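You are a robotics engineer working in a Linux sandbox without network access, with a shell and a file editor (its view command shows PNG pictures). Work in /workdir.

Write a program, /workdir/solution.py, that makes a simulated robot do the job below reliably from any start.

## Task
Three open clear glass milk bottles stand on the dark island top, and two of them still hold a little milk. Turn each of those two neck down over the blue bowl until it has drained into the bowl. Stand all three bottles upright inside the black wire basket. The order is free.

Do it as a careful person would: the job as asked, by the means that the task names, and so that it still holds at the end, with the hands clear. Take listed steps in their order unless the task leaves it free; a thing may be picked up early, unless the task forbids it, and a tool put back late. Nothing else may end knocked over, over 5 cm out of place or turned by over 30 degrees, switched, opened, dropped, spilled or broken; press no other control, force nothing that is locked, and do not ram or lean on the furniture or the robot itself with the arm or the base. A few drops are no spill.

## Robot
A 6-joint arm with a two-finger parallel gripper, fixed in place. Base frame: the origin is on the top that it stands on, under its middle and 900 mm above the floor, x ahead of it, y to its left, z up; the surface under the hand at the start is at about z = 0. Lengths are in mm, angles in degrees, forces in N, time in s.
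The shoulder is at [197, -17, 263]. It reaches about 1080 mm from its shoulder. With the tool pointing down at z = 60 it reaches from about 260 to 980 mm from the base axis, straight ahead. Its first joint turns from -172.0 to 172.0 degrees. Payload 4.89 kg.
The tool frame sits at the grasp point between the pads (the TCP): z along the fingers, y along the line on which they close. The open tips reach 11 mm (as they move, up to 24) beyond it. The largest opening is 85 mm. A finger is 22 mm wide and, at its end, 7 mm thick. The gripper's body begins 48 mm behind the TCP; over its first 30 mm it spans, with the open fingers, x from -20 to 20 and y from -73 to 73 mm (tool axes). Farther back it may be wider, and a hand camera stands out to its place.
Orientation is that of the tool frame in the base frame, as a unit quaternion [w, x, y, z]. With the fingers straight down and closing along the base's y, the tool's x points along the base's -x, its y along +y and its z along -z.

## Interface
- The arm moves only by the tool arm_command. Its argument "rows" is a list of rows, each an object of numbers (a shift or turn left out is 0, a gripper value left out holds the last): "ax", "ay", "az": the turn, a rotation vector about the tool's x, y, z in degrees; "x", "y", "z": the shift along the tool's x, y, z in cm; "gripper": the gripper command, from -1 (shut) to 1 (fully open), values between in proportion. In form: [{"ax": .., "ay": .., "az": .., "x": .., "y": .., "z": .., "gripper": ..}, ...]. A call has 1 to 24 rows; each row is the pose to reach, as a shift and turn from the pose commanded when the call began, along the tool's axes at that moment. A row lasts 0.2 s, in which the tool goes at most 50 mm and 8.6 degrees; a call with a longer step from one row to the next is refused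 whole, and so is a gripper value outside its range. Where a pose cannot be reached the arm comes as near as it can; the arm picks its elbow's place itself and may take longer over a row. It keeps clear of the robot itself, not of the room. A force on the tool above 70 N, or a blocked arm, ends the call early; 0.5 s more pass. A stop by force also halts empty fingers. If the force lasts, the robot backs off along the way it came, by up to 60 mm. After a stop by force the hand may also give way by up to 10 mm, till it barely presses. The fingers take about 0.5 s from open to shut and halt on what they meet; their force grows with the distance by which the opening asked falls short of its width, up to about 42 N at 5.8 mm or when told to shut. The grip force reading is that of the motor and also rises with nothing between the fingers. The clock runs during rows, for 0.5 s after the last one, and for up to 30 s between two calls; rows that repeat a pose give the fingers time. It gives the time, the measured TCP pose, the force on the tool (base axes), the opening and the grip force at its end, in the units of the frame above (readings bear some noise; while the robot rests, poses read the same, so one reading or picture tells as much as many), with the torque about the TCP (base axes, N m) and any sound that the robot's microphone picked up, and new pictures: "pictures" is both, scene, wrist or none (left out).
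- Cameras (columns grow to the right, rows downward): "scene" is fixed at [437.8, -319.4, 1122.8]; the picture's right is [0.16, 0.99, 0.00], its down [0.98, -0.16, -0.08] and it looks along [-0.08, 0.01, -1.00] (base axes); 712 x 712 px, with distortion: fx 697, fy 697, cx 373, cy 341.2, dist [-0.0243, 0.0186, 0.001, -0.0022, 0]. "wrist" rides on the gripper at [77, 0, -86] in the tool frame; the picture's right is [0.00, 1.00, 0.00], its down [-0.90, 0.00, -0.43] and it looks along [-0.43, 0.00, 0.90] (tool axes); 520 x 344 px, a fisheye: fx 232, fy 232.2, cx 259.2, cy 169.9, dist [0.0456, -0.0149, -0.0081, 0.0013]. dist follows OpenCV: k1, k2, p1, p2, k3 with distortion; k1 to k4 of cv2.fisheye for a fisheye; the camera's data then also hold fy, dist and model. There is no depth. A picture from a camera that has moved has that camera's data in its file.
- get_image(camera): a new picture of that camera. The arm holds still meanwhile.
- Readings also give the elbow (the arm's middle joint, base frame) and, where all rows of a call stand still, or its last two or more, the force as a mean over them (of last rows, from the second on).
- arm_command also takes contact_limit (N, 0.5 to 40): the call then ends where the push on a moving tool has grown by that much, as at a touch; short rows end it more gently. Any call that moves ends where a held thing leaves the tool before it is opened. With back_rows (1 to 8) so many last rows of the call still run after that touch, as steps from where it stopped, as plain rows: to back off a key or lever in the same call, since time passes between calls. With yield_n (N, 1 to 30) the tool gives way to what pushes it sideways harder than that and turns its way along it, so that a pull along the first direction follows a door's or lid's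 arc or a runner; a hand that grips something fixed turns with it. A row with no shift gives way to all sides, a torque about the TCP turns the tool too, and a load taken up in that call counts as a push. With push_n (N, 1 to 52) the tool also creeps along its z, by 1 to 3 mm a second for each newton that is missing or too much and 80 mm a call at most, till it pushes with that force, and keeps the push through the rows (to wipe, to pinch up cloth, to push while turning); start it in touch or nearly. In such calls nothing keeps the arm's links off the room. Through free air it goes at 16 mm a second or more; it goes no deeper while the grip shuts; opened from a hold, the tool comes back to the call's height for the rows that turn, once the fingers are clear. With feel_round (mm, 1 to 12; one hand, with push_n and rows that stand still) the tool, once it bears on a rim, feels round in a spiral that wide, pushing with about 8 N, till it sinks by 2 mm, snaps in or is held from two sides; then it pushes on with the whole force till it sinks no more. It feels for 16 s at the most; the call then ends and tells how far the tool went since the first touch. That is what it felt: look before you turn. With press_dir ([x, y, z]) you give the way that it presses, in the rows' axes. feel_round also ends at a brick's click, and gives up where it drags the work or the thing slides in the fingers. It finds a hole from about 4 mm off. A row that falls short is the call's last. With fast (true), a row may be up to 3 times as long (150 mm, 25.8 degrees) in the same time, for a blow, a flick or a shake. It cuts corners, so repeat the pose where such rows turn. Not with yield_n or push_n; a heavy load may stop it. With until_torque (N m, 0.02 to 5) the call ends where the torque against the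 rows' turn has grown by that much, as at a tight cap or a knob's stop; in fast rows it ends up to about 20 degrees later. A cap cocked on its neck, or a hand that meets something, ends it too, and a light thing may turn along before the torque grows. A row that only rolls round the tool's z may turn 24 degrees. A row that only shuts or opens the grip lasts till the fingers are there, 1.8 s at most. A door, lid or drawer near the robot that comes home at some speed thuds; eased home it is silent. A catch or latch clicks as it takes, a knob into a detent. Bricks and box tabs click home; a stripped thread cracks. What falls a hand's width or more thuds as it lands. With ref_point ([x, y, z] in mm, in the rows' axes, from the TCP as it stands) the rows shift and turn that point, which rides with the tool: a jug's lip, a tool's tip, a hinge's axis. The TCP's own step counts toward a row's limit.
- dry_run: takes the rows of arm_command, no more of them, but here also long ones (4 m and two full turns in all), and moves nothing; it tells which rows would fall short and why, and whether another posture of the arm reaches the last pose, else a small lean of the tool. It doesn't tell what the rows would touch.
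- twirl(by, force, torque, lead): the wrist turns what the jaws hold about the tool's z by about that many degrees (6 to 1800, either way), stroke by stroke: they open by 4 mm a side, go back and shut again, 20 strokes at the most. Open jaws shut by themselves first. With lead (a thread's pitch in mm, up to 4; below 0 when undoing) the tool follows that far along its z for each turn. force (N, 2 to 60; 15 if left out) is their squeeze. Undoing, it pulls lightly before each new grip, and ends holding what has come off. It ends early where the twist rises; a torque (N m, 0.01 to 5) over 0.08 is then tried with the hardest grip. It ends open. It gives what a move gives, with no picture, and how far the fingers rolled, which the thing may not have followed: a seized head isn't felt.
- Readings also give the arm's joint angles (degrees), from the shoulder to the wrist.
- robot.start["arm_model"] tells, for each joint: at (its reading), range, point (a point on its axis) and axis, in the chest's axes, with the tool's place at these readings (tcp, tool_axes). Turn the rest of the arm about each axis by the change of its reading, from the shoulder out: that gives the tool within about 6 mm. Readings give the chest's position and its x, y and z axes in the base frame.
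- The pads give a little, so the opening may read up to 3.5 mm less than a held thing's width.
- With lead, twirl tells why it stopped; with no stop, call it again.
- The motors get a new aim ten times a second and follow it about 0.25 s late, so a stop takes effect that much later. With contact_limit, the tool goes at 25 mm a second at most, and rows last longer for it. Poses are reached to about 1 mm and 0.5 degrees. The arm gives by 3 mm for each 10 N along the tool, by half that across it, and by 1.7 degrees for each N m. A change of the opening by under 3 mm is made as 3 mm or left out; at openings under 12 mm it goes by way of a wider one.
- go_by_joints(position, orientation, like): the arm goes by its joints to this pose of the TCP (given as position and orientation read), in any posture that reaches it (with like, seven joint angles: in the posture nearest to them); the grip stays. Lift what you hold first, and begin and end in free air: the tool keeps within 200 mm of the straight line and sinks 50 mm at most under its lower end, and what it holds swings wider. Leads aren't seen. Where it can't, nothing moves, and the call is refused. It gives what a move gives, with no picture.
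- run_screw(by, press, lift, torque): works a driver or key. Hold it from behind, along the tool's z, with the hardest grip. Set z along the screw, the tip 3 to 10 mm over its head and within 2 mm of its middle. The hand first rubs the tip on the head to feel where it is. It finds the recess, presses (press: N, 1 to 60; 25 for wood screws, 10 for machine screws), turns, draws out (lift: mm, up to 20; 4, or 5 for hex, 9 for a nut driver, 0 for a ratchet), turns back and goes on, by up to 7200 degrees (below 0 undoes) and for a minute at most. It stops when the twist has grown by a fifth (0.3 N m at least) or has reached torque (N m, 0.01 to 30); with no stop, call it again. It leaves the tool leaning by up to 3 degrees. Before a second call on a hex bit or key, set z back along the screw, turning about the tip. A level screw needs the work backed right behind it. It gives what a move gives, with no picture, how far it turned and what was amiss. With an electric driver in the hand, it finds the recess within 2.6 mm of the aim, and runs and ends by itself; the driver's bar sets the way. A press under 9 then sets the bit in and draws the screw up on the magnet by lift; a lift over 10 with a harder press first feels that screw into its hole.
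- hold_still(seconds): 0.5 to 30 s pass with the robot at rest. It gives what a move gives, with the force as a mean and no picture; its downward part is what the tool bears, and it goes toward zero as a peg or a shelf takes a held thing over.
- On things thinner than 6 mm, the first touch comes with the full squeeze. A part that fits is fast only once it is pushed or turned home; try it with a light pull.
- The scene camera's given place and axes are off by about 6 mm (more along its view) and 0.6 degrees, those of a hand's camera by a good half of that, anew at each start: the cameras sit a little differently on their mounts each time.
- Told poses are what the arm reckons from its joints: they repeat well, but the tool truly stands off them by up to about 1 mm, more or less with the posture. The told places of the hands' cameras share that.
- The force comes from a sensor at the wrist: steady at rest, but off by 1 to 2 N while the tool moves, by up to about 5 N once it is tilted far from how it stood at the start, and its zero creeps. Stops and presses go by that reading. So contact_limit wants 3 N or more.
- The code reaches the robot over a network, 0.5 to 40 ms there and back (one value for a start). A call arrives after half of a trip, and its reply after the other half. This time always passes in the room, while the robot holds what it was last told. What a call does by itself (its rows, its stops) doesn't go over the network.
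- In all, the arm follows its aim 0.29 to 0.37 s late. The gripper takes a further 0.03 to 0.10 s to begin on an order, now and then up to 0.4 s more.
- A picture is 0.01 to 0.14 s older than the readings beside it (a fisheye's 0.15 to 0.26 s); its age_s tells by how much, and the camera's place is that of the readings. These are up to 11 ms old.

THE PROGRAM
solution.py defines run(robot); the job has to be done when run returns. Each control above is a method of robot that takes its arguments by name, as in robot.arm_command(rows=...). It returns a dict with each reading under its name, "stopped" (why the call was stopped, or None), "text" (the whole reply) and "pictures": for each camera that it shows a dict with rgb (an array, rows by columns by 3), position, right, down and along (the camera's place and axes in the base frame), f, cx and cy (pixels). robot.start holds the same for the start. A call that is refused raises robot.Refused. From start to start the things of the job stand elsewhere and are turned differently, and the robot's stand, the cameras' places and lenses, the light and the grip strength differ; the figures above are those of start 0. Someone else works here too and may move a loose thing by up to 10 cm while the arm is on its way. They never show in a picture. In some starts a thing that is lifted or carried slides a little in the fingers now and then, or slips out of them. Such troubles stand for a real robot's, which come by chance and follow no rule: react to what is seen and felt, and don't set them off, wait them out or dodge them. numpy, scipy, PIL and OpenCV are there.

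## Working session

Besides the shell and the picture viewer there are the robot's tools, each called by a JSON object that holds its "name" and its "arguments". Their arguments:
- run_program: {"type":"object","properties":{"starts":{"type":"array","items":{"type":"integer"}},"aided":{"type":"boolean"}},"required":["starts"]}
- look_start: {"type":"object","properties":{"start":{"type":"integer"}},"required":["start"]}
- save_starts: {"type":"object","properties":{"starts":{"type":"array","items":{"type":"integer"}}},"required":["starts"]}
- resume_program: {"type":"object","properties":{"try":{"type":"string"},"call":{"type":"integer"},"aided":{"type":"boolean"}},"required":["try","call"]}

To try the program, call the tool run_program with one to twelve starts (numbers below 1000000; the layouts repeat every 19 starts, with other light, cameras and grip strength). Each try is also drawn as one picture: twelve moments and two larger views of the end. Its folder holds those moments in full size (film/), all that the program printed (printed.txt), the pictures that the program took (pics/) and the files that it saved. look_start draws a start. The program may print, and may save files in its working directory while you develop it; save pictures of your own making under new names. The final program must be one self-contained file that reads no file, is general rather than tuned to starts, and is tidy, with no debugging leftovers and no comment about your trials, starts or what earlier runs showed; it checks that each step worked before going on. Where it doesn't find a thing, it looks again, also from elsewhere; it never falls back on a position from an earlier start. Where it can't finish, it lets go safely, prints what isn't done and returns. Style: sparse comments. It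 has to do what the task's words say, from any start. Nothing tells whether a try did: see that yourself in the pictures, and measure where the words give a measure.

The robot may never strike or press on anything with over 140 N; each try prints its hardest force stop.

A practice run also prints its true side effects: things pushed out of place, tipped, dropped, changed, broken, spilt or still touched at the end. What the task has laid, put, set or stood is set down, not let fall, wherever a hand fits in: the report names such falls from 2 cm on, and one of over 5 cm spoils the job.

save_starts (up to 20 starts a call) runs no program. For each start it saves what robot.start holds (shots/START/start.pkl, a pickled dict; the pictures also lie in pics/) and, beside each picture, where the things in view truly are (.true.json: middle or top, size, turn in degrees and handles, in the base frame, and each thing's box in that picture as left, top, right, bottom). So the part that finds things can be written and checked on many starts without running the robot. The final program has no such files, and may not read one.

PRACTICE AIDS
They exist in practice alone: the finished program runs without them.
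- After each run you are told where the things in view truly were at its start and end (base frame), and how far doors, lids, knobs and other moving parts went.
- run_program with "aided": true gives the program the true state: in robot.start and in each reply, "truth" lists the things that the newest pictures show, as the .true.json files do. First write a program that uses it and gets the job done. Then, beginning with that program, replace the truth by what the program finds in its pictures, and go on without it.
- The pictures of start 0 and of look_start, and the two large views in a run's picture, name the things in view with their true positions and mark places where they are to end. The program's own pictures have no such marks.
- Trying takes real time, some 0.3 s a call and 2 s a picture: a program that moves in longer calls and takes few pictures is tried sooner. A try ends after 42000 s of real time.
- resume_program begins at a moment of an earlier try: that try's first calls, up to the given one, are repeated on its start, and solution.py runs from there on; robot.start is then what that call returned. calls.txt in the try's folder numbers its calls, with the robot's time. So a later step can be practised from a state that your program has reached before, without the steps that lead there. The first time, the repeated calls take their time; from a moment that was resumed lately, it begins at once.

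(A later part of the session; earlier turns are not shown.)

```bash
cd /workdir; cat solution.py | head -520
```

```text
"""Drain two glass milk bottles into the blue bowl and stand all three in the wire basket.

Glass and black wire hardly show on the dark granite, so each wrist picture is
laid over the scene camera's picture of the top: the granite cancels, and the
outlines of what stands on it remain. A bottle is poured by its body, where its
weight can't twist it, then set down and taken to the basket by its neck.
Lengths are in mm and angles in degrees, in the base frame.
"""
import copy
import itertools
from types import SimpleNamespace

import cv2
import numpy as np
from scipy.interpolate import PchipInterpolator
from scipy.ndimage import distance_transform_edt, map_coordinates
from scipy.optimize import least_squares
from scipy.spatial.transform import Rotation, Slerp

# Things
BOTTLE_Z, BOTTLE_R = np.array([(0, 34), (25, 34.5), (60, 36.2), (110, 37), (160, 21.8), (190, 21.8)], float).T
PROFILE = PchipInterpolator((2, 8, 25, 60, 105, 120, 140, 160, 190),
                            (33.4, 33.8, 35, 37.2, 37.4, 34.9, 29.3, 22.3, 21.8))  # the radius of its visible outline
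BOTTLE_H = 190.0
BOWL_R, BOWL_H = 72.0, 59.0
BASKET_RINGS = np.linspace((114, 81.3, 2), (170, 122, 73), 5)  # half axes and height, from floor to rim
BASKET_FLOOR, BASKET_H = 5.0, 106.0

# Robot
AXIS = np.array([60.0, 0.0, 263.0])
UPPER, FORE, SIDE, WRIST, TOOL = 425.0, 392.0, 134.0, 100.0, 242.1
Q_MIN = np.array([-96, -50, 16, -58, 11, -171])
Q_MAX = np.array([118, 100, 152, 262, 166, 171])
TOOL_DOWN = np.diag([-1.0, 1.0, -1.0])
TOOL_LEVEL = np.array([[0, 0, 1], [0, -1, 0], [1, 0, 0]], float)
CAMERA_AT = np.array([77.0, 0.0, -86.0])
STAND = np.array([(60, 0, z, 85) for z in (120, 180, 240)] + [(-94, -156, z, 40) for z in range(120, 1100, 50)], float)

# Handling
HOVER_Z, TRAVEL_Z, LIFT = 235.0, 340.0, 232.0
CLUTTER_H, TALLEST = 125.0, 280.0
SLOTS = np.array([(-60, -20), (60, -20), (0, 39)], float)


class Trouble(Exception):
    """A step did not go as planned."""


class Slipped(Trouble):
    """The fingers have lost their bottle."""


# ---------------------------------------------------------------- kinematics

def rot(axis, degrees):
    a = np.radians(np.asarray(degrees, float))
    i, j = (axis + 1) % 3, (axis + 2) % 3
    R = np.zeros(a.shape + (3, 3))
    R[..., axis, axis] = 1
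    R[..., i, i] = R[..., j, j] = np.cos(a)
    R[..., j, i] = np.sin(a)
    R[..., i, j] = -np.sin(a)
    return R


def unit(degrees):
    a = np.radians(degrees)
    return np.stack([np.cos(a), np.sin(a)], -1)


def bearing(xy):
    return np.degrees(np.arctan2(xy[1] - AXIS[1], xy[0] - AXIS[0]))


def tool_axes(heading, pitch, roll=0.0):
    """Fingers toward heading, pitch below level; at roll 0 the camera is on top."""
    return rot(2, heading) @ rot(1, pitch) @ TOOL_LEVEL @ rot(2, roll)


def arm_points(q):
    """Shoulder, elbow, first wrist joint and wrist centre, and the arm's sideways axis."""
    turn = rot(2, q[..., 0])
    out, side, up = turn[..., 0], turn[..., 1], turn[..., 2]
    a, b = np.radians(q[..., 1:2]), np.radians(q[..., 1:2] + q[..., 2:3])
    c = b - np.radians(q[..., 3:4])
    elbow = AXIS + UPPER * (np.sin(a) * out + np.cos(a) * up)
    wrist = elbow + FORE * (np.sin(b) * out + np.cos(b) * up)
    centre = wrist + SIDE * side + WRIST * (np.cos(c) * out - np.sin(c) * up)
    return AXIS + 0 * side, elbow, wrist, centre, side


def forward(q):
    R = (rot(2, q[..., 0]) @ rot(1, q[..., 1] + q[..., 2] - q[..., 3])
         @ rot(0, 90 - q[..., 4]) @ TOOL_DOWN @ rot(2, q[..., 5]))
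    return arm_points(q)[3] + TOOL * R[..., 2], R


def inverse(p, R):
    """Joint angles in the elbow-up posture; NaN where out of reach."""
    c = p - TOOL * R[..., 2] - AXIS
    r = np.hypot(c[..., 0], c[..., 1])
    with np.errstate(invalid="ignore"):
        q1 = np.arctan2(c[..., 1], c[..., 0]) - np.arcsin(SIDE / r)
        M = rot(2, -np.degrees(q1)) @ R @ TOOL_DOWN
        lean = np.arctan2(M[..., 0, 2], M[..., 2, 2])
        u = np.sqrt(r * r - SIDE ** 2) - WRIST * np.cos(lean)
        v = c[..., 2] + WRIST * np.sin(lean)
        q3 = np.arccos((u * u + v * v - UPPER ** 2 - FORE ** 2) / (2 * UPPER * FORE))
        q2 = np.arctan2(u, v) - np.arctan2(FORE * np.sin(q3), UPPER + FORE * np.cos(q3))
        q5 = np.arccos(np.clip(-M[..., 1, 2], -1, 1))
    q6 = -np.arctan2(M[..., 1, 0], M[..., 1, 1])
    return np.degrees(np.stack([q1, q2, q3, q2 + q3 - lean, q5, q6], -1))


def in_range(q):
    return ((q > Q_MIN) & (q < Q_MAX)).all(-1)


def arm_balls(q):
    """Balls (x, y, z, radius) around the arm's links, shoulder first."""
    shoulder, elbow, wrist, centre, side = arm_points(q)
    bend = wrist + SIDE * side
    links = [(shoulder, shoulder + 165 * side, 66, 4),
             (shoulder + 138 * side, elbow + 138 * side, 56, 10),
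             (elbow + 165 * side, elbow - 15 * side, 66, 5),
             (elbow + 7 * side, wrist + 7 * side, 46, 11),
             (wrist - 12 * side, bend, 50, 5),
             (bend - 0.15 * (centre - bend), centre + 0.12 * (centre - bend), 50, 4)]
    return np.stack([np.concatenate([a + (b - a) * t, np.full(a.shape[:-1] + (1,), r)], -1)
                     for a, b, r, n in links for t in np.linspace(0, 1, n)], -2)


def hand_balls(opening):
    """Balls around the hand, in the tool frame: five for the wrist, two for the camera, then the rest."""
    half = opening / 2
    balls = [(0, 0, z, 41) for z in (-115, -145, -175, -205)]
    balls += [(0, 0, -242, 52), (80, 0, -96, 22), (55, 0, -108, 16), (-40, 0, -90, 20), (-40, 0, -110, 20)]
    for s in (-1, 1):
        balls += [(0, s * (half + 6), z, 12) for z in (10, -5, -20)]
        balls += [(0, s * (half + 15), -35, 16), (0, s * (38 + half / 2), -60, 18),
                  (0, s * 55, -82, 20), (0, s * 20, -72, 25)]
    return np.array(balls, float)


OPEN_HAND = hand_balls(85)


class Grip:
    """A hold on an upright bottle: height, slope of the fingers, how short of the middle, width, room to slide."""

    def __init__(self, z, pitch, short, width, play):
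        self.z, self.pitch, self.short, self.width, self.play = z, pitch, short, width, play
        self.ahead, _, self.up = tool_axes(0, pitch)
        z, r = np.array([(22, 41), (50, 39), (80, 39), (108, 39), (135, 32), (158, 25), (178, 25)], float).T
        self.balls = np.vstack([hand_balls(width), np.c_[self.on_axis(z), r]])

    def at(self, xy, z, heading):
        return np.r_[xy - self.short * unit(heading), z, heading, self.pitch, 0]

    def peek(self, xy, z, heading):
        """A pose near the way down from which the camera sees the bottle a little from the side."""
        camera = CAMERA_AT @ self.ahead - self.short
        return self.at(xy + (np.copysign(95, camera) - camera) * unit(heading), z, heading)

    def on_axis(self, z):
        """Points of the held bottle's axis, in the tool frame."""
        return self.short * self.ahead + np.multiply.outer(z - self.z, self.up)


NECK, BODY = Grip(186, 75, 2, 43, 28), Grip(87, 26, 4, 71, 45)


def placed(balls, p, R):
    centres = p[..., None, :] + balls[:, :3] @ np.swapaxes(R, -1, -2)
    return np.concatenate([centres, np.broadcast_to(balls[:, 3:], centres.shape[:-1] + (1,))], -1)


# -------------------------------------------------------------------- cameras

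RES, FULL = 1.5, 10000  # the maps' cell size, and the whole number that stands for 1 in them
AREA = (0, 1080, -960, 720)


def blur(image, sigma):
    return cv2.GaussianBlur(image, (0, 0), sigma)


def disc(radius):
    return cv2.getStructuringElement(cv2.MORPH_ELLIPSE, (2 * radius + 1,) * 2)


def grid(x0, x1, y0, y1, step):
    return np.stack(np.meshgrid(np.arange(x0, x1, step), np.arange(y0, y1, step), indexing="ij"), -1).astype(float)


def square(xy, reach, step):
    return grid(xy[0] - reach, xy[0] + reach + step / 2, xy[1] - reach, xy[1] + reach + step / 2, step)


def piecewise(function, xy):
    """Apply a function to many places, a few thousand at a time to spare memory."""
    flat = xy.reshape(-1, 2)
    return np.concatenate([function(flat[i:i + 4000]) for i in range(0, len(flat), 4000)]).reshape(xy.shape[:-1])


def lookup(image, rows, columns):
    """Bilinear lookup at arrays of any shape; zero outside."""
    shape, n = rows.shape, rows.size
    maps = [np.resize(a.astype(np.float32), (n // 1024 + 1, 1024)) for a in (columns, rows)]
    found = cv2.remap(image, *maps, cv2.INTER_LINEAR)
    return found.reshape((-1,) + image.shape[2:])[:n].reshape(shape + image.shape[2:])


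class View:
    """A picture, its camera's pose and the pixels that the robot does not hide."""

    # A finger's outline in the wrist picture, in pixels from its middle column and its top
    OPEN = np.c_[(78, 78, 95, 0, 0, 260, 260, 160, 115), (198, 260, 305, 310, 350, 350, 270, 250, 198)]
    NARROW = np.c_[(43, 49, 46, 0, 0, 260, 260, 95, 66), (194, 245, 320, 320, 350, 350, 290, 240, 194)]

    def __init__(self, picture, q, grip=None):
        self.lens = {k: picture[k] for k in ("f", "fy", "cx", "cy", "dist", "model")}
        axes = np.stack([picture["right"], picture["down"], picture["along"]], 1)
        self.told = np.array(picture["position"], float), Rotation.from_matrix(axes).as_matrix()
        self.C, self.R = self.told
        self.rgb = picture["rgb"].astype(np.float32)
        h, w = self.rgb.shape[:2]
        mask = np.zeros((h, w), np.uint8)
        mask[3:-3, 3:-3] = 1
        if picture["model"] == "fisheye":
            v, u = np.mgrid[:h, :w]
            mask[np.hypot(u - picture["cx"], v - picture["cy"]) > 250] = 0
            finger = self.OPEN + (self.NARROW - self.OPEN) * ((85 - grip.width) / 42 if grip else 0)
            for s in (-1, 1):
                cv2.fillPoly(mask, [(finger * [s, 1] + [w // 2, 0]).astype(np.int32)], 0)
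        else:
            hand = grip.balls if grip else OPEN_HAND
            for ball in np.vstack([arm_balls(q), placed(hand, *forward(q))]):
                depth = (ball[:3] - self.C) @ self.R[:, 2]
                u, v = self.project(ball[:3])
                if depth > ball[3] and max(abs(u), abs(v)) < 1e4:
                    cv2.circle(mask, (int(u), int(v)), int(1.1 * picture["f"] * (ball[3] + 16) / depth), 0, -1)
        self.mask = mask.astype(np.float32)
        bright = self.rgb.max(-1)[mask > 0]
        self.level = np.median(bright[bright < np.percentile(bright, 10) + 100])

    def correct(self, x):
        """Shift (mm) and turn (degrees) the told pose along the camera's own axes."""
        C, R = self.told
        self.C, self.R = C + R @ x[:3], R @ Rotation.from_rotvec(x[3:], degrees=True).as_matrix()

    def project(self, points):
        x, y, z = np.moveaxis(np.float32(points - self.C) @ np.float32(self.R), -1, 0)
        k = [float(k) for k in self.lens["dist"]]
        if self.lens["model"] == "fisheye":
            r = np.hypot(x, y) + 1e-9
            t = np.arctan2(r, z)
            s = t * np.polyval(np.float32([k[3], k[2], k[1], k[0], 1]), t * t) / r
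            u, v = x * s, y * s
        else:
            x, y = x / z, y / z
            r2 = x * x + y * y
            s = np.polyval(np.float32([k[4], k[1], k[0], 1]), r2)
            u = x * s + 2 * k[2] * x * y + k[3] * (r2 + 2 * x * x)
            v = y * s + k[2] * (r2 + 2 * y * y) + 2 * k[3] * x * y
        return self.lens["f"] * u + self.lens["cx"], self.lens["fy"] * v + self.lens["cy"]

    def colours(self, xy, z=0.0):
        """Colours at a 2D array of level points, and where they are valid."""
        u, v = np.float32(self.project(np.dstack([xy, np.zeros_like(xy[..., 0]) + z])))
        steep = np.linalg.norm(xy - self.C[:2], axis=-1) < 1.75 * (self.C[2] - z)
        valid = (cv2.remap(self.mask, u, v, cv2.INTER_LINEAR) > 0.99) & steep
        return cv2.remap(self.rgb, u, v, cv2.INTER_CUBIC, borderMode=cv2.BORDER_REPLICATE).clip(0), valid

    def rays(self, xy):
        return (np.c_[xy, np.zeros(len(xy))] - self.C) @ self.R

    def ground(self, rays):
        d = rays @ self.R.T
        return self.C[:2] - d[:, :2] * self.C[2] / d[:, 2:]

    def behind(self, xy, z):
        """The point of the top that lies behind a point at height z."""
        return self.C[:2] + (xy - self.C[:2]) * (self.C[2] / (self.C[2] - z))

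    def at(self, image, xy):
        return lookup(image, *((xy[..., k] - self.origin[k]) / RES for k in (0, 1))) / np.float32(FULL)

    def compare(self, scene):
        """Subtract the scene camera's picture of the top and map the edges, wires and bare spots that remain."""
        xy = square(self.C, 560, 16)
        shared = np.vstack([xy[self.colours(xy)[1] & scene.colours(xy)[1]], self.C[:2]])
        self.origin, end = shared.min(0) - 24, shared.max(0) + 24
        xy = np.float32(grid(self.origin[0], end[0], self.origin[1], end[1], RES))
        seen, valid = self.colours(xy)
        known, known_valid = scene.colours(xy)
        valid = cv2.erode((valid & known_valid).astype(np.uint8), disc(3)) > 0
        dark = valid & (known.max(-1) < 150) & (seen.max(-1) < 170)
        self.edges, self.wires = np.zeros((2,) + seen.shape, np.int16)
        self.bare = np.zeros(valid.shape, np.int16)
        if dark.sum() < 2000:
            return
        seen = blur(seen, 0.7)
        self.level = np.median(seen[dark].max(-1))
        far = np.float32(((xy - self.C[:2]) ** 2).sum(-1, keepdims=True) / self.C[2] ** 2)
        expected = imitate(seen, known, far, dark)
        rest = seen - expected

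        gx, gy = cv2.Sobel(rest, -1, 0, 1), cv2.Sobel(rest, -1, 1, 0)
        xx, yy, xy = (gx * gx).sum(-1), (gy * gy).sum(-1), (gx * gy).sum(-1)
        total = xx + yy + 8 * np.percentile((xx + yy)[dark], 40)
        self.edges[valid] = FULL * (np.stack([xx - yy, 2 * xy, total], -1) / total[..., None])[valid]

        red = blur(rest[..., 0], 0.8)
        xx, yy, xy = cv2.Sobel(red, -1, 0, 2), cv2.Sobel(red, -1, 2, 0), cv2.Sobel(red, -1, 1, 1)
        size = np.hypot(xx - yy, 2 * xy)
        black = blur(seen.max(-1), 1.5) < 1.3 * self.level
        weight = (xx + yy > 0) * black / (size + 3 * np.percentile(size[dark], 40))
        self.wires[valid] = FULL * np.stack([(xx - yy) * weight, 2 * xy * weight, np.ones_like(weight)], -1)[valid]

        a, b = (blur(image[..., 1], 0.8) - blur(image[..., 1], 3) for image in (expected, seen))
        aa, bb, ab = (blur(product, 3.5) for product in (a * a, b * b, a * b))
        alike = ab > 0.72 * np.sqrt(aa * bb + 1e-6) + 0.02 * np.median(aa[dark])
        near = blur(np.abs(rest).max(-1) / (blur(expected.max(-1), 3) + self.level), 1.5) < 0.2
        self.bare[cv2.erode((valid & alike & near).astype(np.uint8), disc(2)) > 0] = FULL


def imitate(seen, known, far, where):
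    """The known picture with the colours and the sharpness of the seen one."""
    fine, middle, coarse = (blur(known, s) for s in (0.9, 1.8, 3.2))
    detail = np.stack([(fine - middle)[..., 1], (middle - coarse)[..., 1], middle[..., 1]], -1)
    terms = np.concatenate([middle, np.ones_like(far), far, detail[..., :2], far * detail], -1)
    some = np.flatnonzero(where)[::7]
    a, b = terms.reshape(where.size, -1)[some], seen.reshape(-1, 3)[some]
    use = np.ones(len(a), bool)
    for _ in range(5):
        fit = np.linalg.lstsq(a[use], b[use], rcond=None)[0]
        miss = np.abs(b - a @ fit).max(-1)
        use = miss < 1.5 * np.median(miss)
    return terms @ np.float32(fit)


def speckles(view, xy):
    rgb, valid = view.colours(xy)
    grey = rgb @ np.float32([0.5, 0.4, 0.1])
    return blur(grey, 1.0) - blur(grey, 3.5), valid


def match_granite(scene, view, reach, half=16):
    """Rays of both cameras to the same patches of granite."""
    step = 2.0
    xy = square(view.C, 560, step)
    (a, a_valid), (b, b_valid) = speckles(scene, xy), speckles(view, xy)
    whole = cv2.erode((a_valid & b_valid).astype(np.uint8), np.ones((2 * half + 1,) * 2))
    n = int(reach / step)
    pairs = []
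    for i, j in itertools.product(range(half + n, len(a) - half - n - 1, 18), repeat=2):
        patch = b[i - half:i + half + 1, j - half:j + half + 1]
        if not whole[i, j] or patch.std() > 12:
            continue
        around = a[i - half - n:i + half + n + 1, j - half - n:j + half + n + 1]
        c = cv2.matchTemplate(around, patch, cv2.TM_CCOEFF_NORMED)
        _, top, _, (v, u) = cv2.minMaxLoc(c)
        if top < 0.65 or min(u, v) == 0 or max(u, v) == 2 * n:
            continue
        below, above = np.array([c[u - 1, v], c[u, v - 1]]), np.array([c[u + 1, v], c[u, v + 1]])
        bend = 2 * top - below - above
        if bend.min() > 0.06:
            pairs.append((xy[i, j] + step * (np.array([u, v]) - n + (above - below) / (2 * bend)), xy[i, j]))
    pairs = np.array(pairs).reshape(-1, 2, 2)
    return scene.rays(pairs[:, 0]), view.rays(pairs[:, 1])


SCENE_SLACK = np.array([8, 8, 12, 0.8, 0.8, 0.8])
MOUNT_SLACK = np.array([4, 4, 4, 0.5, 0.5, 0.5])
POSE_SLACK = np.array([0.6, 0.6, 0.6, 0.08, 0.08, 0.08])


def calibrate(scene, views):
    """Correct both cameras so that all views agree on the granite; returns the wrist mount's error."""
    slack = np.r_[SCENE_SLACK, MOUNT_SLACK, np.tile(POSE_SLACK, len(views))]
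    x = np.zeros(len(slack))

    def misfit(x, matches):
        scene.correct(x[:6])
        for view, own in zip(views, x[12:].reshape(-1, 6)):
            view.correct(x[6:12] + own)
        gaps = [(scene.ground(a) - view.ground(b)).ravel() for view, (a, b) in zip(views, matches)]
        return np.concatenate(gaps + [x / slack])

    for reach in (44, 8):
        matches = [match_granite(scene, view, reach) for view in views]
        x = least_squares(misfit, x, args=(matches,), loss="soft_l1", x_scale=slack, max_nfev=20).x
        misfit(x, matches)
    return x[6:12]


def register(scene, view, mount):
    """Bring one more wrist view into line with the calibrated scene camera."""
    view.correct(mount)
    a, b = match_granite(scene, view, 12)

    def misfit(x):
        view.correct(mount + x)
        return np.r_[(scene.ground(a) - view.ground(b)).ravel(), x / (2 * POSE_SLACK)]

    misfit(least_squares(misfit, np.zeros(6), loss="soft_l1", x_scale=POSE_SLACK, max_nfev=15).x)


def merge(scene, newer):
    """Take over what a newer scene picture shows."""
    both = (scene.mask * newer.mask > 0) & (scene.rgb.max(-1) < 150)
    gain = np.median(scene.rgb[both] + 5, 0) / np.median(newer.rgb[both] + 5, 0) if both.sum() > 1000 else 1
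    share = np.where(scene.mask > 0, blur(cv2.erode(newer.mask, disc(10)), 4) * newer.mask, newer.mask)[..., None]
    scene.rgb = ((1 - share) * scene.rgb + share * gain * newer.rgb).astype(np.float32)
    scene.mask = np.maximum(scene.mask, newer.mask)


def forget(scene, xy):
    """Drop the part of the scene picture where a bottle has stood."""
    foot = np.c_[xy + 46 * unit(np.arange(0, 360, 20)), np.full(18, 8)]
    cv2.fillPoly(scene.mask, [np.int32(np.stack(scene.project(foot), 1))], 0)


# -------------------------------------------------------------------- finding

def points(c):
    return np.stack([c.real, c.imag], -1)


def across(field, normal):
    """How well a field of doubled directions agrees with the normals."""
    doubled = normal * normal
    return field[..., 0] * doubled.real + field[..., 1] * doubled.imag


def climb(score, start, steps):
    """Best point on ever finer grids; steps holds (reach, step) pairs."""
    for reach, step in steps:
        axes = [a + np.arange(-r, r + s / 2, s) for a, r, s in np.broadcast(start, reach, step)]
        tried = np.stack(np.meshgrid(*axes), -1).reshape(-1, len(axes))
        values = score(tried)
        start = tried[values.argmax()]
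    return start, values.max()


def summits(values, xy, count, apart):
    values = values.copy()
    for _ in range(count):
        top = xy[np.unravel_index(values.argmax(), values.shape)]
        values[np.linalg.norm((xy - top)[..., :2], axis=-1) < apart] = -np.inf
        yield top


def bottle_outline(C, xy):
    """A bottle's outline as cast on the top from C: points, normals, scale and weights."""
    p = (xy[:, :1] - C[0] + 1j * (xy[:, 1:] - C[1])).astype(np.complex64)
    away = p / (np.abs(p) + 1e-3)
    z = np.repeat(np.arange(24, 186, 8), 2)
    r, above = (np.interp(z + dz, BOTTLE_Z, BOTTLE_R) for dz in (0, 1))
    cos = np.clip(-np.float32(r + (above - r) * (C[2] - z)) / (np.abs(p) + 1e-3), -1, 1)
    sin = np.sqrt(1 - cos * cos)
    weight = np.minimum(1, sin * np.abs(p) / np.float32(0.7 * (C[2] - z))) * (np.abs(cos) < 0.95)
    mouth = np.exp(1j * np.radians(np.arange(0, 360, 22.5))).astype(np.complex64)
    normal = away * np.hstack([cos + 1j * sin * np.resize(np.float32([1, -1]), len(z)), mouth + 0 * p])
    scale = np.float32(C[2] / (C[2] - np.r_[z, np.full(len(mouth), BOTTLE_H - 2)]))
    cast = (p + np.float32(np.r_[r, 20.7 - 0.9 * mouth.real]) * normal) * scale + complex(*C[:2])
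    return cast, normal, scale, np.pad(weight, ((0, 0), (0, len(mouth))), constant_values=1)


def bottle_score(views, xy):
    """Edges on a bottle's outline, less the edges just outside it."""
    total, count = np.zeros((2,) + xy.shape[:-1])
    for view in views:
        near = np.linalg.norm(xy - view.C[:2], axis=-1) < 560
        if near.any():
            cast, normal, scale, weight = bottle_outline(view.C, xy[near])
            on, off = (view.at(view.edges, points(cast + gap * scale * normal)) for gap in (0, 4.5))
            weight *= on[..., 2] * off[..., 2]
            off[:, -16:] = 0
            total[near] += (across(on - off, normal) * weight).sum(-1)
            count[near] += weight.sum(-1)
    return total / (count + 100)


def silhouette(C, xy):
    """Evenly spaced points on the outline of a bottle's body as cast on the top from C, and their normals."""
    z = np.arange(2, 126, 0.5)
    p = xy[:, :1] - C[0] + 1j * (xy[:, 1:] - C[1])
    r, scale = PROFILE(z), C[2] / (C[2] - z)
    turn = np.arccos(np.clip(-(r + PROFILE(z, 1) * (C[2] - z)) / (np.abs(p) + 1e-3), -1, 1))
    tangent = np.sin(turn) > 1e-6
    steps = np.abs(np.diff((np.abs(p) + r * np.exp(1j * turn)) * scale)) * (tangent[:, 1:] | tangent[:, :-1])
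    length = np.cumsum(np.pad(steps, ((0, 0), (1, 0))) + 1e-6, 1)
    row = np.arange(len(xy))[:, None]
    r, turn, scale = (np.interp(row + np.arange(0.005, 1, 0.01), (row + length / length[:, -1:]).ravel(), a.ravel())
                      for a in np.broadcast_arrays(r, turn, scale))
    normal = np.exp(1j * (np.angle(p) + turn * np.resize([1, -1], 100)))
    return (p + r * normal) * scale + complex(*C[:2]), normal


def body_score(views, xy):
    """Edges on the outline of a bottle's body and foot, and none just outside it."""
    total = count = 0
    for view in views:
        cast, normal = silhouette(view.C, xy)
        on, off = (view.at(view.edges, points(cast + gap * normal)) for gap in (0, 4))
        weight = on[..., 2] * off[..., 2]
        contrast = across(on, normal) + np.hypot(on[..., 0], on[..., 1]) - 2 * np.hypot(off[..., 0], off[..., 1])
        total, count = total + (contrast * weight).sum(-1), count + weight.sum(-1)
    return total / (count + 10 * len(views))


def patch(views, xy, z, reach):
    """The colours that the views show around a point, as a multiple of the brightness of the granite nearby."""
    seen = [np.zeros((1, 3))]
    for view in views:
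        (rgb, valid), (top, top_valid) = view.colours(square(xy, reach, reach / 3), z), view.colours(square(xy, 130, 6))
        if top_valid.any():
            seen.append(rgb[valid] / (np.percentile(top[top_valid].max(-1), 30) + 1))
```

```bash
cd /workdir; sed -n 520,940p solution.py
```

```text
            seen.append(rgb[valid] / (np.percentile(top[top_valid].max(-1), 30) + 1))
    return np.concatenate(seen)


def holds_milk(views, xy):
    return np.percentile(patch(views, xy, 9, 16).min(-1), 35) > 1.7


def opacity(views, xy):
    return max(np.percentile(patch(views, xy, 90, 14).max(-1), 25) - 1.6, 0)


class Bottle:
    def __init__(self, xy, milk, score):
        self.xy, self.milk, self.score = xy, bool(milk), score
        self.handled = self.sought = False
        self.pours = self.regrips = 0


def find_bottles(views, xy, count):
    """Likely bottles on a grid of places, best first; no more than two of them hold milk."""
    soft = [SimpleNamespace(C=view.C, at=view.at, edges=blur(view.edges, 1)) for view in views]
    coarse = piecewise(lambda c: bottle_score(soft, c), xy)
    fits = [climb(lambda c: bottle_score(views, c), start, [(4.5, 1.5), (1, 0.5)])
            for start in summits(coarse, xy, count, 28)]
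    places, scores = map(np.array, zip(*fits))
    scores += 0.3 * body_score(views, places) + 0.15 * round_score(views, places, MILK, 3)[0]
    scores -= [0.1 * opacity(views, xy) for xy in places]
    found = []
    for xy, score in sorted(zip(places, scores), key=lambda fit: -fit[1]):
        milk = holds_milk(views, xy)
        if milk and (score < 0.2 or sum(other.milk for other in found) == 2):
            continue
        if all(np.linalg.norm(xy - other.xy) > 70 for other in found):
            found.append(Bottle(xy, milk, score))
    return found


def bluer(a, b):
    a, b = (np.clip(((c[..., 2] - c[..., 0]) / (c[..., 2] + c[..., 0] + 20) - 0.04) / 0.14, 0, 1) for c in (a, b))
    return a - b


def whiter(a, b):
    return np.clip(np.log2((a.min(-1) + 10) / (b.min(-1) + 10)), -1, 1)


BOWL, MILK = (bluer, BOWL_R - 2, BOWL_H - 1), (whiter, 35, 16)


def round_score(views, xy, kind, width):
    """A round thing's colour just inside its edge and none just outside, and how much of the edge is in view."""
    contrast, radius, z = kind
    ring = unit(np.arange(0, 360, 7.5))
    total = count = 0
    for view in views:
        (a, a_valid), (b, b_valid) = (view.colours(xy[:, None] + (radius + d) * ring, z) for d in (-width, width))
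        total, count = total + (contrast(a, b) * (a_valid & b_valid)).sum(-1), count + (a_valid & b_valid).sum(-1)
    return total / (count + 12), count / len(ring)


def find_round(views, xy, kind):
    start = next(summits(piecewise(lambda c: round_score(views, c, kind, 9)[0], xy), xy, 1, 0))
    xy, _ = climb(lambda c: round_score(views, c, kind, 3)[0], start, [(12, 2), (2, 0.5)])
    return xy, round_score(views, xy[None], kind, 6)[0][0]


def moved_to(views, xy, kind, least):
    """Where a round thing is now, if it has plainly left xy."""
    (before,), (seen,) = round_score(views, xy[None], kind, 6)
    now, score = find_round(views, square(xy, 120, 8), kind)
    return now if seen > 0.25 and score > max(least, 1.5 * before) else xy


def bottle_near(view, xy):
    """The best place for a bottle near xy in one close view, its score, and whether milk shows there."""
    steps = [(36, 1.5), (1, 0.5)]
    found, score = climb(lambda c: round_score([view], c, MILK, 2)[0], xy, steps)
    if score > 0.5:
        return found, score, True
    return *climb(lambda c: body_score([view], c), xy, steps), False


def mouth_score(view, centres):
    """A light ring where a bottle's mouth would be."""
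    ring = unit(np.arange(0, 360, 4))
    rgb, valid = zip(*(view.colours(centres[:, None, :2] + r * ring, centres[:, 2:]) for r in (18.7, 20.5, 22.3)))
    inside, on, outside = np.log(np.array(rgb)[..., 2] + 10)
    valid = np.all(valid, 0)
    return (np.clip((2 * on - inside - outside) / 0.3, -1, 1) * valid).sum(-1) / (valid.sum(-1) + 10)


def slide(views, grip, foot):
    """How far a held bottle has slid down from foot; the views' darkest values show it without its background."""
    view = copy.copy(views[-1])
    view.rgb = np.min([view.rgb for view in views], 0)

    def score(c):
        if grip is BODY:
            return round_score([view], c[:, :2], (whiter, 35, c[:, 2:] + 14), 1.2)[0]
        return mouth_score(view, c + (0, 0, BOTTLE_H - 1)) - (c - foot) ** 2 @ (0.008, 0.008, 0.0001)

    span = (12, 12, 26) if grip is BODY else (3.5, 3.5, 16)
    return foot[2] - climb(score, foot - (0, 0, span[2] - 4), [(span, np.divide(span, (6, 6, 13))), (1, 0.5)])[0][2]


def ring_points(pose, ring, count=90):
    """Points on and beside one of the basket's rings, for poses (x, y, yaw), and their signed normals."""
    t = np.linspace(0, 2 * np.pi, count, endpoint=False)
    a, b, _ = ring
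    turn = np.exp(1j * np.radians(pose[..., 2:]))
    normal = b * np.cos(t) + 1j * a * np.sin(t)
    normal = turn * normal / np.abs(normal)
    on = turn * (a * np.cos(t) + 1j * b * np.sin(t))
    beside = on + 6 * np.resize([1, -1], count) * normal
    return pose[..., None, :2] + points(np.concatenate([on, beside], -1)), np.concatenate([normal, 1j * normal], -1)


def basket_score(views, pose, sectors=1):
    """Dark lines along the basket's rings and none between them, in each of some sectors."""
    total = count = 0
    for ring in BASKET_RINGS:
        xy, normal = ring_points(pose, ring)
        for view in views:
            found = view.at(view.wires, view.behind(xy, ring[2]))
            total, count = total + across(found, normal), count + found[..., 2]
    total, count = (a.reshape(pose.shape[:-1] + (2, sectors, -1)).sum((-3, -1)) for a in (total, count))
    return 2 * total / (count + 200 / sectors)


def basket_fits(views, xy, count):
    """The likeliest poses of the basket on a 3 mm grid of places, with their scores."""
    yaws = np.arange(0, 180, 4)
    match = np.zeros(xy.shape[:2] + yaws.shape, np.float32)
    for ring in BASKET_RINGS:
        field = sum(view.at(blur(view.wires, 0.8), view.behind(xy, ring[2])) for view in views)
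        field = field[..., :2] / (field[..., 2:] + 1)
        for i, yaw in enumerate(yaws):
            on, normal = ring_points(np.array([0, 0, yaw]), ring, 720)
            kernel = np.zeros((123, 123, 2), np.float32)
            np.add.at(kernel, tuple(np.round(on / 3).astype(int).T + 61), points(normal * normal))
            for k in (0, 1):
                match[..., i] += cv2.filter2D(field[..., k], -1, kernel[..., k], borderType=cv2.BORDER_CONSTANT)
    poses = np.dstack([xy, yaws[match.argmax(-1)]])
    return [climb(lambda c: basket_score(views, c), pose, [(3, 1.5), (1, 0.5)])
            for pose in summits(match.max(-1), poses, count, 12)]


def find_basket(views):
    """The pose whose rings show best all the way round, and how well."""
    return max(((pose, np.sort(basket_score(views, pose, 18))[:12].mean())
                for pose, _ in basket_fits(views, grid(*AREA, 3), 14)), key=lambda fit: fit[1])


def check_basket(views, pose):
    here = climb(lambda c: basket_score(views, c), pose, [(3, 1.5)])[1]
    elsewhere = max(score for now, score in basket_fits(views, square(pose, 310, 3), 5)
                    if np.linalg.norm((now - pose)[:2]) > 8)
    if here < 0.04 or elsewhere > 1.3 * here:
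        raise Trouble("the basket is not where it was")


# --------------------------------------------------------------------- motion

def pose(c):
    """TCP position and axes for (x, y, z, heading, pitch, roll)."""
    c = np.asarray(c, float)
    return c[..., :3], tool_axes(c[..., 3], c[..., 4], c[..., 5])


def between(stops, count=40):
    stops = np.asarray(stops, float)
    return np.concatenate([np.linspace(a, b, count, endpoint=False) for a, b in zip(stops, stops[1:])] + [stops[-1:]])


class Arm:
    def __init__(self, robot):
        self.robot, self.opening = robot, 1.0
        self.read(robot.start)
        self.aim = self.p, self.R

    def read(self, reply):
        self.reply = reply
        self.p = np.array(reply["position"], float)
        self.R = Rotation.from_quat(np.roll(reply["orientation"], -1)).as_matrix()
        self.q = np.delete(np.array(reply["joint angles"], float), 2)
        self.width = reply["gripper_width"]

    def send(self, ps, Rs, **options):
        p0, R0 = self.aim
        shifts, turns = (ps - p0) @ R0 / 10, Rotation.from_matrix(R0.T @ Rs).as_rotvec(degrees=True)
        rows = [dict(zip(("x", "y", "z", "ax", "ay", "az", "gripper"), map(float, (*s, *t, self.opening))))
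                for s, t in zip(shifts, turns)]
        try:
            self.read(self.robot.arm_command(rows=rows, **options))
        except self.robot.Refused as refusal:
            return f"refused: {refusal}"
        stopped = self.reply["stopped"] or ("out of reach" if "out of reach" in self.reply["text"] else None)
        self.aim = (self.p, self.R) if stopped else (ps[-1], Rs[-1])
        return stopped

    def follow(self, ps, Rs, step=42, turn=7, **options):
        """Run along a dense path at up to step (mm) and turn (degrees) a row; returns why it stopped, if it did."""
        ps, Rs = np.concatenate([self.aim[0][None], ps]), np.concatenate([self.aim[1][None], Rs])
        turns = Rotation.from_matrix(Rs)
        joints = np.nan_to_num(np.abs(np.diff(inverse(ps, Rs), axis=0))).max(1)
        rows = np.max([np.linalg.norm(np.diff(ps, axis=0), axis=1) / step, np.minimum(joints, 40) / 9,
                       np.degrees((turns[:-1].inv() * turns[1:]).magnitude()) / turn], 0)
        rows = np.r_[0, np.cumsum(rows + 1e-6)]
        ease = np.minimum(np.arange(np.ceil(rows[-1]) + 2) + 1, 3)
        ease = np.cumsum(np.minimum(ease, ease[::-1]))
        at = np.minimum(ease / ease[-1] * rows[-1], rows[-1])
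        ps, Rs = np.stack([np.interp(at, rows, a) for a in ps.T], 1), Slerp(rows, turns)(at).as_matrix()
        for part in np.array_split(np.arange(len(at)), -(-len(at) // 24)):
            stopped = self.send(ps[part], Rs[part], **options)
            if stopped:
                return stopped

    def stay(self, rows=1, **options):
        self.send(np.tile(self.aim[0], (rows, 1)), np.tile(self.aim[1], (rows, 1, 1)), **options)
        self.aim = self.p, self.R

    def set_opening(self, width):
        self.opening = float(np.clip(width / 42.5 - 1, -1, 1))
        self.stay()


# ------------------------------------------------------------------- planning

def beyond(sideways, above):
    """Distance from an upright solid, given the distances from its side and its top."""
    return np.where((sideways > 0) & (above > 0), np.hypot(sideways, above), np.maximum(sideways, above))


class Room:
    """Where the things stand, and the space that the pictures show to be free."""

    CELL = 8

    def __init__(self, scene, views, bottles, bowl, basket):
        self.bottles, self.bowl, self.basket = bottles, bowl, basket
        xy, levels = grid(*AREA, self.CELL), np.arange(self.CELL / 2, 400, self.CELL)
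        free = np.stack([sum(view.at(view.bare, eye.behind(xy, z)) for view in views for eye in (view, scene))
                         for z in levels[levels < TALLEST + 20]], -1) > 0.9
        low = np.count_nonzero(levels < CLUTTER_H)
        sure = np.where(free[..., :low], 0, levels[:low] + self.CELL / 2).max(-1)
        maybe = sure + (sure >= CLUTTER_H) * self.CELL * np.cumprod(~free[..., low:], -1).sum(-1)
        off = np.min([np.linalg.norm(xy - bowl, axis=-1) - BOWL_R, self.off_basket(xy)]
                     + [np.linalg.norm(xy - bottle.xy, axis=-1) - 40 for bottle in bottles], 0)

        def clutter(height):
            height = np.float32(height * (off > 12))
            return np.where(off < 45, cv2.morphologyEx(height, cv2.MORPH_OPEN, disc(2)), height)

        def clearance(height):
            cells = distance_transform_edt(levels > clutter(height)[..., None])
            return np.float32(np.minimum(self.CELL * (cells - 0.5), levels))

        self.sure, self.maybe = clearance(sure), clearance(maybe)
        dark = blur(scene.colours(xy)[0].max(-1), 1) < 1.6 * scene.level
        self.granite = self.CELL * distance_transform_edt((clutter(sure) < 20) & (dark | (off < 20)))

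    def in_basket_frame(self, xy):
        return (xy - self.basket[:2]) @ rot(2, self.basket[2])[:2, :2]

    def off_basket(self, xy):
        return (np.linalg.norm(self.in_basket_frame(xy) / (195, 125), axis=-1) - 1) * 125

    def in_basket(self, xy):
        return self.off_basket(xy) < -40

    def waiting(self):
        return [bottle for bottle in self.bottles if bottle.milk or not self.in_basket(bottle.xy)]

    def move_basket(self, now):
        """Take a new pose for the basket; the bottles in it go along."""
        now = np.r_[now[:2], self.basket[2] + (now[2] - self.basket[2] + 90) % 180 - 90]
        for bottle in self.bottles:
            if self.in_basket(bottle.xy):
                bottle.xy = now[:2] + rot(2, now[2])[:2, :2] @ self.in_basket_frame(bottle.xy)
        self.basket = now

    def others(self, bottle):
        return [other.xy for other in self.bottles if other is not bottle]

    def distance(self, field, balls):
        cells = (balls[..., :3] - (AREA[0], AREA[2], self.CELL / 2)) / self.CELL
        found = map_coordinates(field, np.moveaxis(cells, -1, 0), order=1, mode="nearest")
        return found + np.maximum(balls[..., 2] - 400, 0) - balls[..., 3]

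    def gap(self, balls, others):
        """The least distance of the balls from anything, with bottles standing at others."""
        xy, z = balls[..., :2], balls[..., 2]
        gaps = [beyond(np.linalg.norm(xy - self.bowl, axis=-1) - BOWL_R, z - BOWL_H),
                beyond(self.off_basket(xy), z - BASKET_H)]
        for other in others:
            sideways = np.linalg.norm(xy - other, axis=-1) - np.interp(z - 8, BOTTLE_Z, BOTTLE_R)
            gaps.append(beyond(sideways, z - BOTTLE_H - 3))
        return np.minimum(np.min(gaps, 0) - balls[..., 3], self.distance(self.sure, balls)).min(-1)


def apart(a, b):
    return (np.linalg.norm(a[:, :, None, :3] - b[:, None, :, :3], axis=-1) - a[:, :, None, 3] - b[:, None, :, 3]).min()


def heading_of(R):
    return np.degrees(np.arctan2(R[..., 1, 2], R[..., 0, 2]))


def path_cost(path, hand, room=None, others=()):
    """How bad a dense path of poses is; infinite where the arm can't follow it freely."""
    q = inverse(*path)
    if not in_range(q).all() or np.abs(np.diff(q, axis=0)).max(initial=0) > 40:
        return np.inf
    # Beyond this heading a level hand would have to swing through the forearm.
    if room and (((heading_of(path[1]) - q[:, 0]) % 360 > 250) & (path[1][:, 2, 2] > -0.7)).any():
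        return np.inf
    arm, hand = arm_balls(q), placed(hand, *path)
    outer = np.concatenate([arm[:, 19:], hand], 1)
    own = min(apart(hand, arm[:, :19]), apart(hand[:, 7:], arm[:, 19:35]), apart(hand[:, 5:7], arm[:, 19:35]) + 16,
              apart(outer, STAND[None]), apart(arm[:, 6:19], STAND[None, 3:]), apart(arm[:, 30:], arm[:, :12]))
    if room:
        gap, unseen = room.gap(outer, others).min(), np.maximum(10 - room.distance(room.maybe, outer), 0).sum(-1).max()
    else:
        gap, unseen = (outer[..., 2] - outer[..., 3]).min() - TALLEST, 0
    strain = np.maximum(20 - np.minimum(q - Q_MIN, Q_MAX - q), 0).max(0).sum() + 2 * max(35 - own, 0)
    return 2 * max(25 - gap, 0) + 0.08 * unseen + 0.5 * strain if gap > 4 and own > 23 else np.inf


def best_of(options):
    return min(options, key=lambda option: option[0], default=(np.inf, None))


def cheapest(options, what):
    cost, choice = best_of(options)
    if not np.isfinite(cost):
        raise Trouble(f"there is no free way {what}")
    return choice


def reach(room, grip, xy, others):
    """The cost and the best heading for taking or leaving a bottle at xy from above."""
    def way(heading):
        return pose([grip.peek(xy, z, heading) for z in (TRAVEL_Z, HOVER_Z)]
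                    + [grip.at(xy, z, heading) for z in np.linspace(grip.z, grip.z + LIFT, 9)])

    return best_of((path_cost(way(heading), OPEN_HAND, room, others) + 0.03 * abs(turn - 150), heading)
                   for turn in range(16, 348, 8) for heading in [bearing(xy) + turn])


def free_spot(room, grip, near, others):
    """A place on bare granite where both grips fit, and the heading for leaving a bottle there."""
    xy = np.vstack([near, square(near, 400, 16).reshape(-1, 2)])
    clear = np.minimum(lookup(np.float32(room.granite), *((xy - AREA[::2]) / room.CELL).T),
                       room.gap(np.c_[xy, np.full(len(xy), 58), np.zeros(len(xy))][:, None], others))
    merit = np.where(clear > 48, -np.linalg.norm(xy - near, axis=1), -np.inf)
    options = []
    for spot in summits(merit, xy, 24, 50):
        fits = {kind: reach(room, kind, spot, others) for kind in (NECK, BODY)}
        options.append((fits[NECK][0] + fits[BODY][0] + 0.03 * np.linalg.norm(spot - near), (spot, fits[grip][1])))
        if options[-1][0] < 20:
            break
    return cheapest(options, "to set the bottle down")


def next_slot(room, others):
    """The place in the basket to fill next and the heading for it, so that the rest can still be filled."""
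    inside = [xy for xy in others if room.in_basket(xy)]
    floor = ring_points(room.basket, BASKET_RINGS[0])[0][:90]

    def spare(xy, around):
        wall = np.linalg.norm(xy[:, None] - floor, axis=-1).min(1) - 35
        return np.min([wall] + [np.linalg.norm(xy - other, axis=1) - 77 for other in around], 0)

    options = []
    for side in (1, -1):
        slots = list(room.basket[:2] + SLOTS * side @ rot(2, room.basket[2])[:2, :2].T)
        for xy in inside:
            slots.pop(np.linalg.norm(slots - xy, axis=1).argmin())
        *later, farthest = sorted(slots, key=lambda xy: np.linalg.norm(xy - AXIS[:2]))
        xy, room_left = climb(lambda c: spare(c, inside + later), farthest, [(10, 1)])
        cost, heading = reach(room, NECK, xy, others)
        cost += sum(min(reach(room, NECK, slot, others + [xy])[0], 300) for slot in later)
        if room_left > -3:
            options.append((cost - 10 * room_left, (xy, heading)))
    return cheapest(options, "into the basket")


TILTS = np.arange(0, 146, 5.0)
ASLANT, BRINK, MIDFLOW, DRAINED = np.searchsorted(TILTS, (30, 80, 95, 115))


def pours(room, others):
    """Costs and paths for rolling the held bottle neck down with its mouth low over the bowl."""
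    hand, heights = BODY.balls, np.arange(92, 360, 4.0)
    options = []
    for turn, side, slope in itertools.product(range(20, 280, 10), (1, -1), (12, 22, 31)):
        pitch = np.interp(TILTS, (0, 60, 115, 145), (BODY.pitch, slope, slope, 6))
        (c0, s0), (c1, s1) = unit(BODY.pitch), unit(pitch).T
        roll = side * np.degrees(np.arccos(np.clip((unit(TILTS)[:, 0] - s0 * s1) / (c0 * c1), -1, 1)))
        c = np.stack(np.broadcast_arrays(0, 0, 0, bearing(room.bowl) + turn, pitch, roll), 1)
        R = pose(c)[1]
        c[:, :2] = room.bowl - 10 * (R @ BODY.up)[MIDFLOW, :2] - (R @ BODY.on_axis(BOTTLE_H))[:, :2]
        if not in_range(inverse(c[:DRAINED, :3] + (0, 0, 160), R[:DRAINED])).all():
            continue
        balls = placed(hand, c[:, None, :3] + heights[:, None] * (0, 0, 1), R[:, None])
        free = room.gap(balls, others) > 11
        # Until the last look at the bowl, nothing dips below its rim.
        free[:BRINK + 1] &= (balls[:BRINK + 1, ..., 2] - hand[:, 3]).min(-1) > BOWL_H + 4
        z = np.where(free, heights[0], heights + 4).max(1) + np.interp(TILTS, (0, 65), (25, 0))
        z[:MIDFLOW + 1] = np.maximum.accumulate(z[MIDFLOW::-1])[::-1]
        z[MIDFLOW:] = np.maximum.accumulate(z[MIDFLOW:])
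        for short, rise in itertools.product((0, 2, 4), (0, 50)):
            path = (c + np.outer(z + np.interp(TILTS, (115, 140), (0, rise)), np.eye(6)[2]))[:len(c) - short]
            top = np.r_[path[0, :2], max(BODY.z + LIFT, path[0, 2]), path[0, 3:]]
            cost = path_cost(pose(np.vstack([between([top, path[0]], 3), path])), hand, room, others)
            options.append((cost + 2 * z[BRINK + 1:DRAINED - 1].mean() + 0.15 * path[-1, 2] + 12 * short, (top, path)))
    return options


def next_bottle(room):
```

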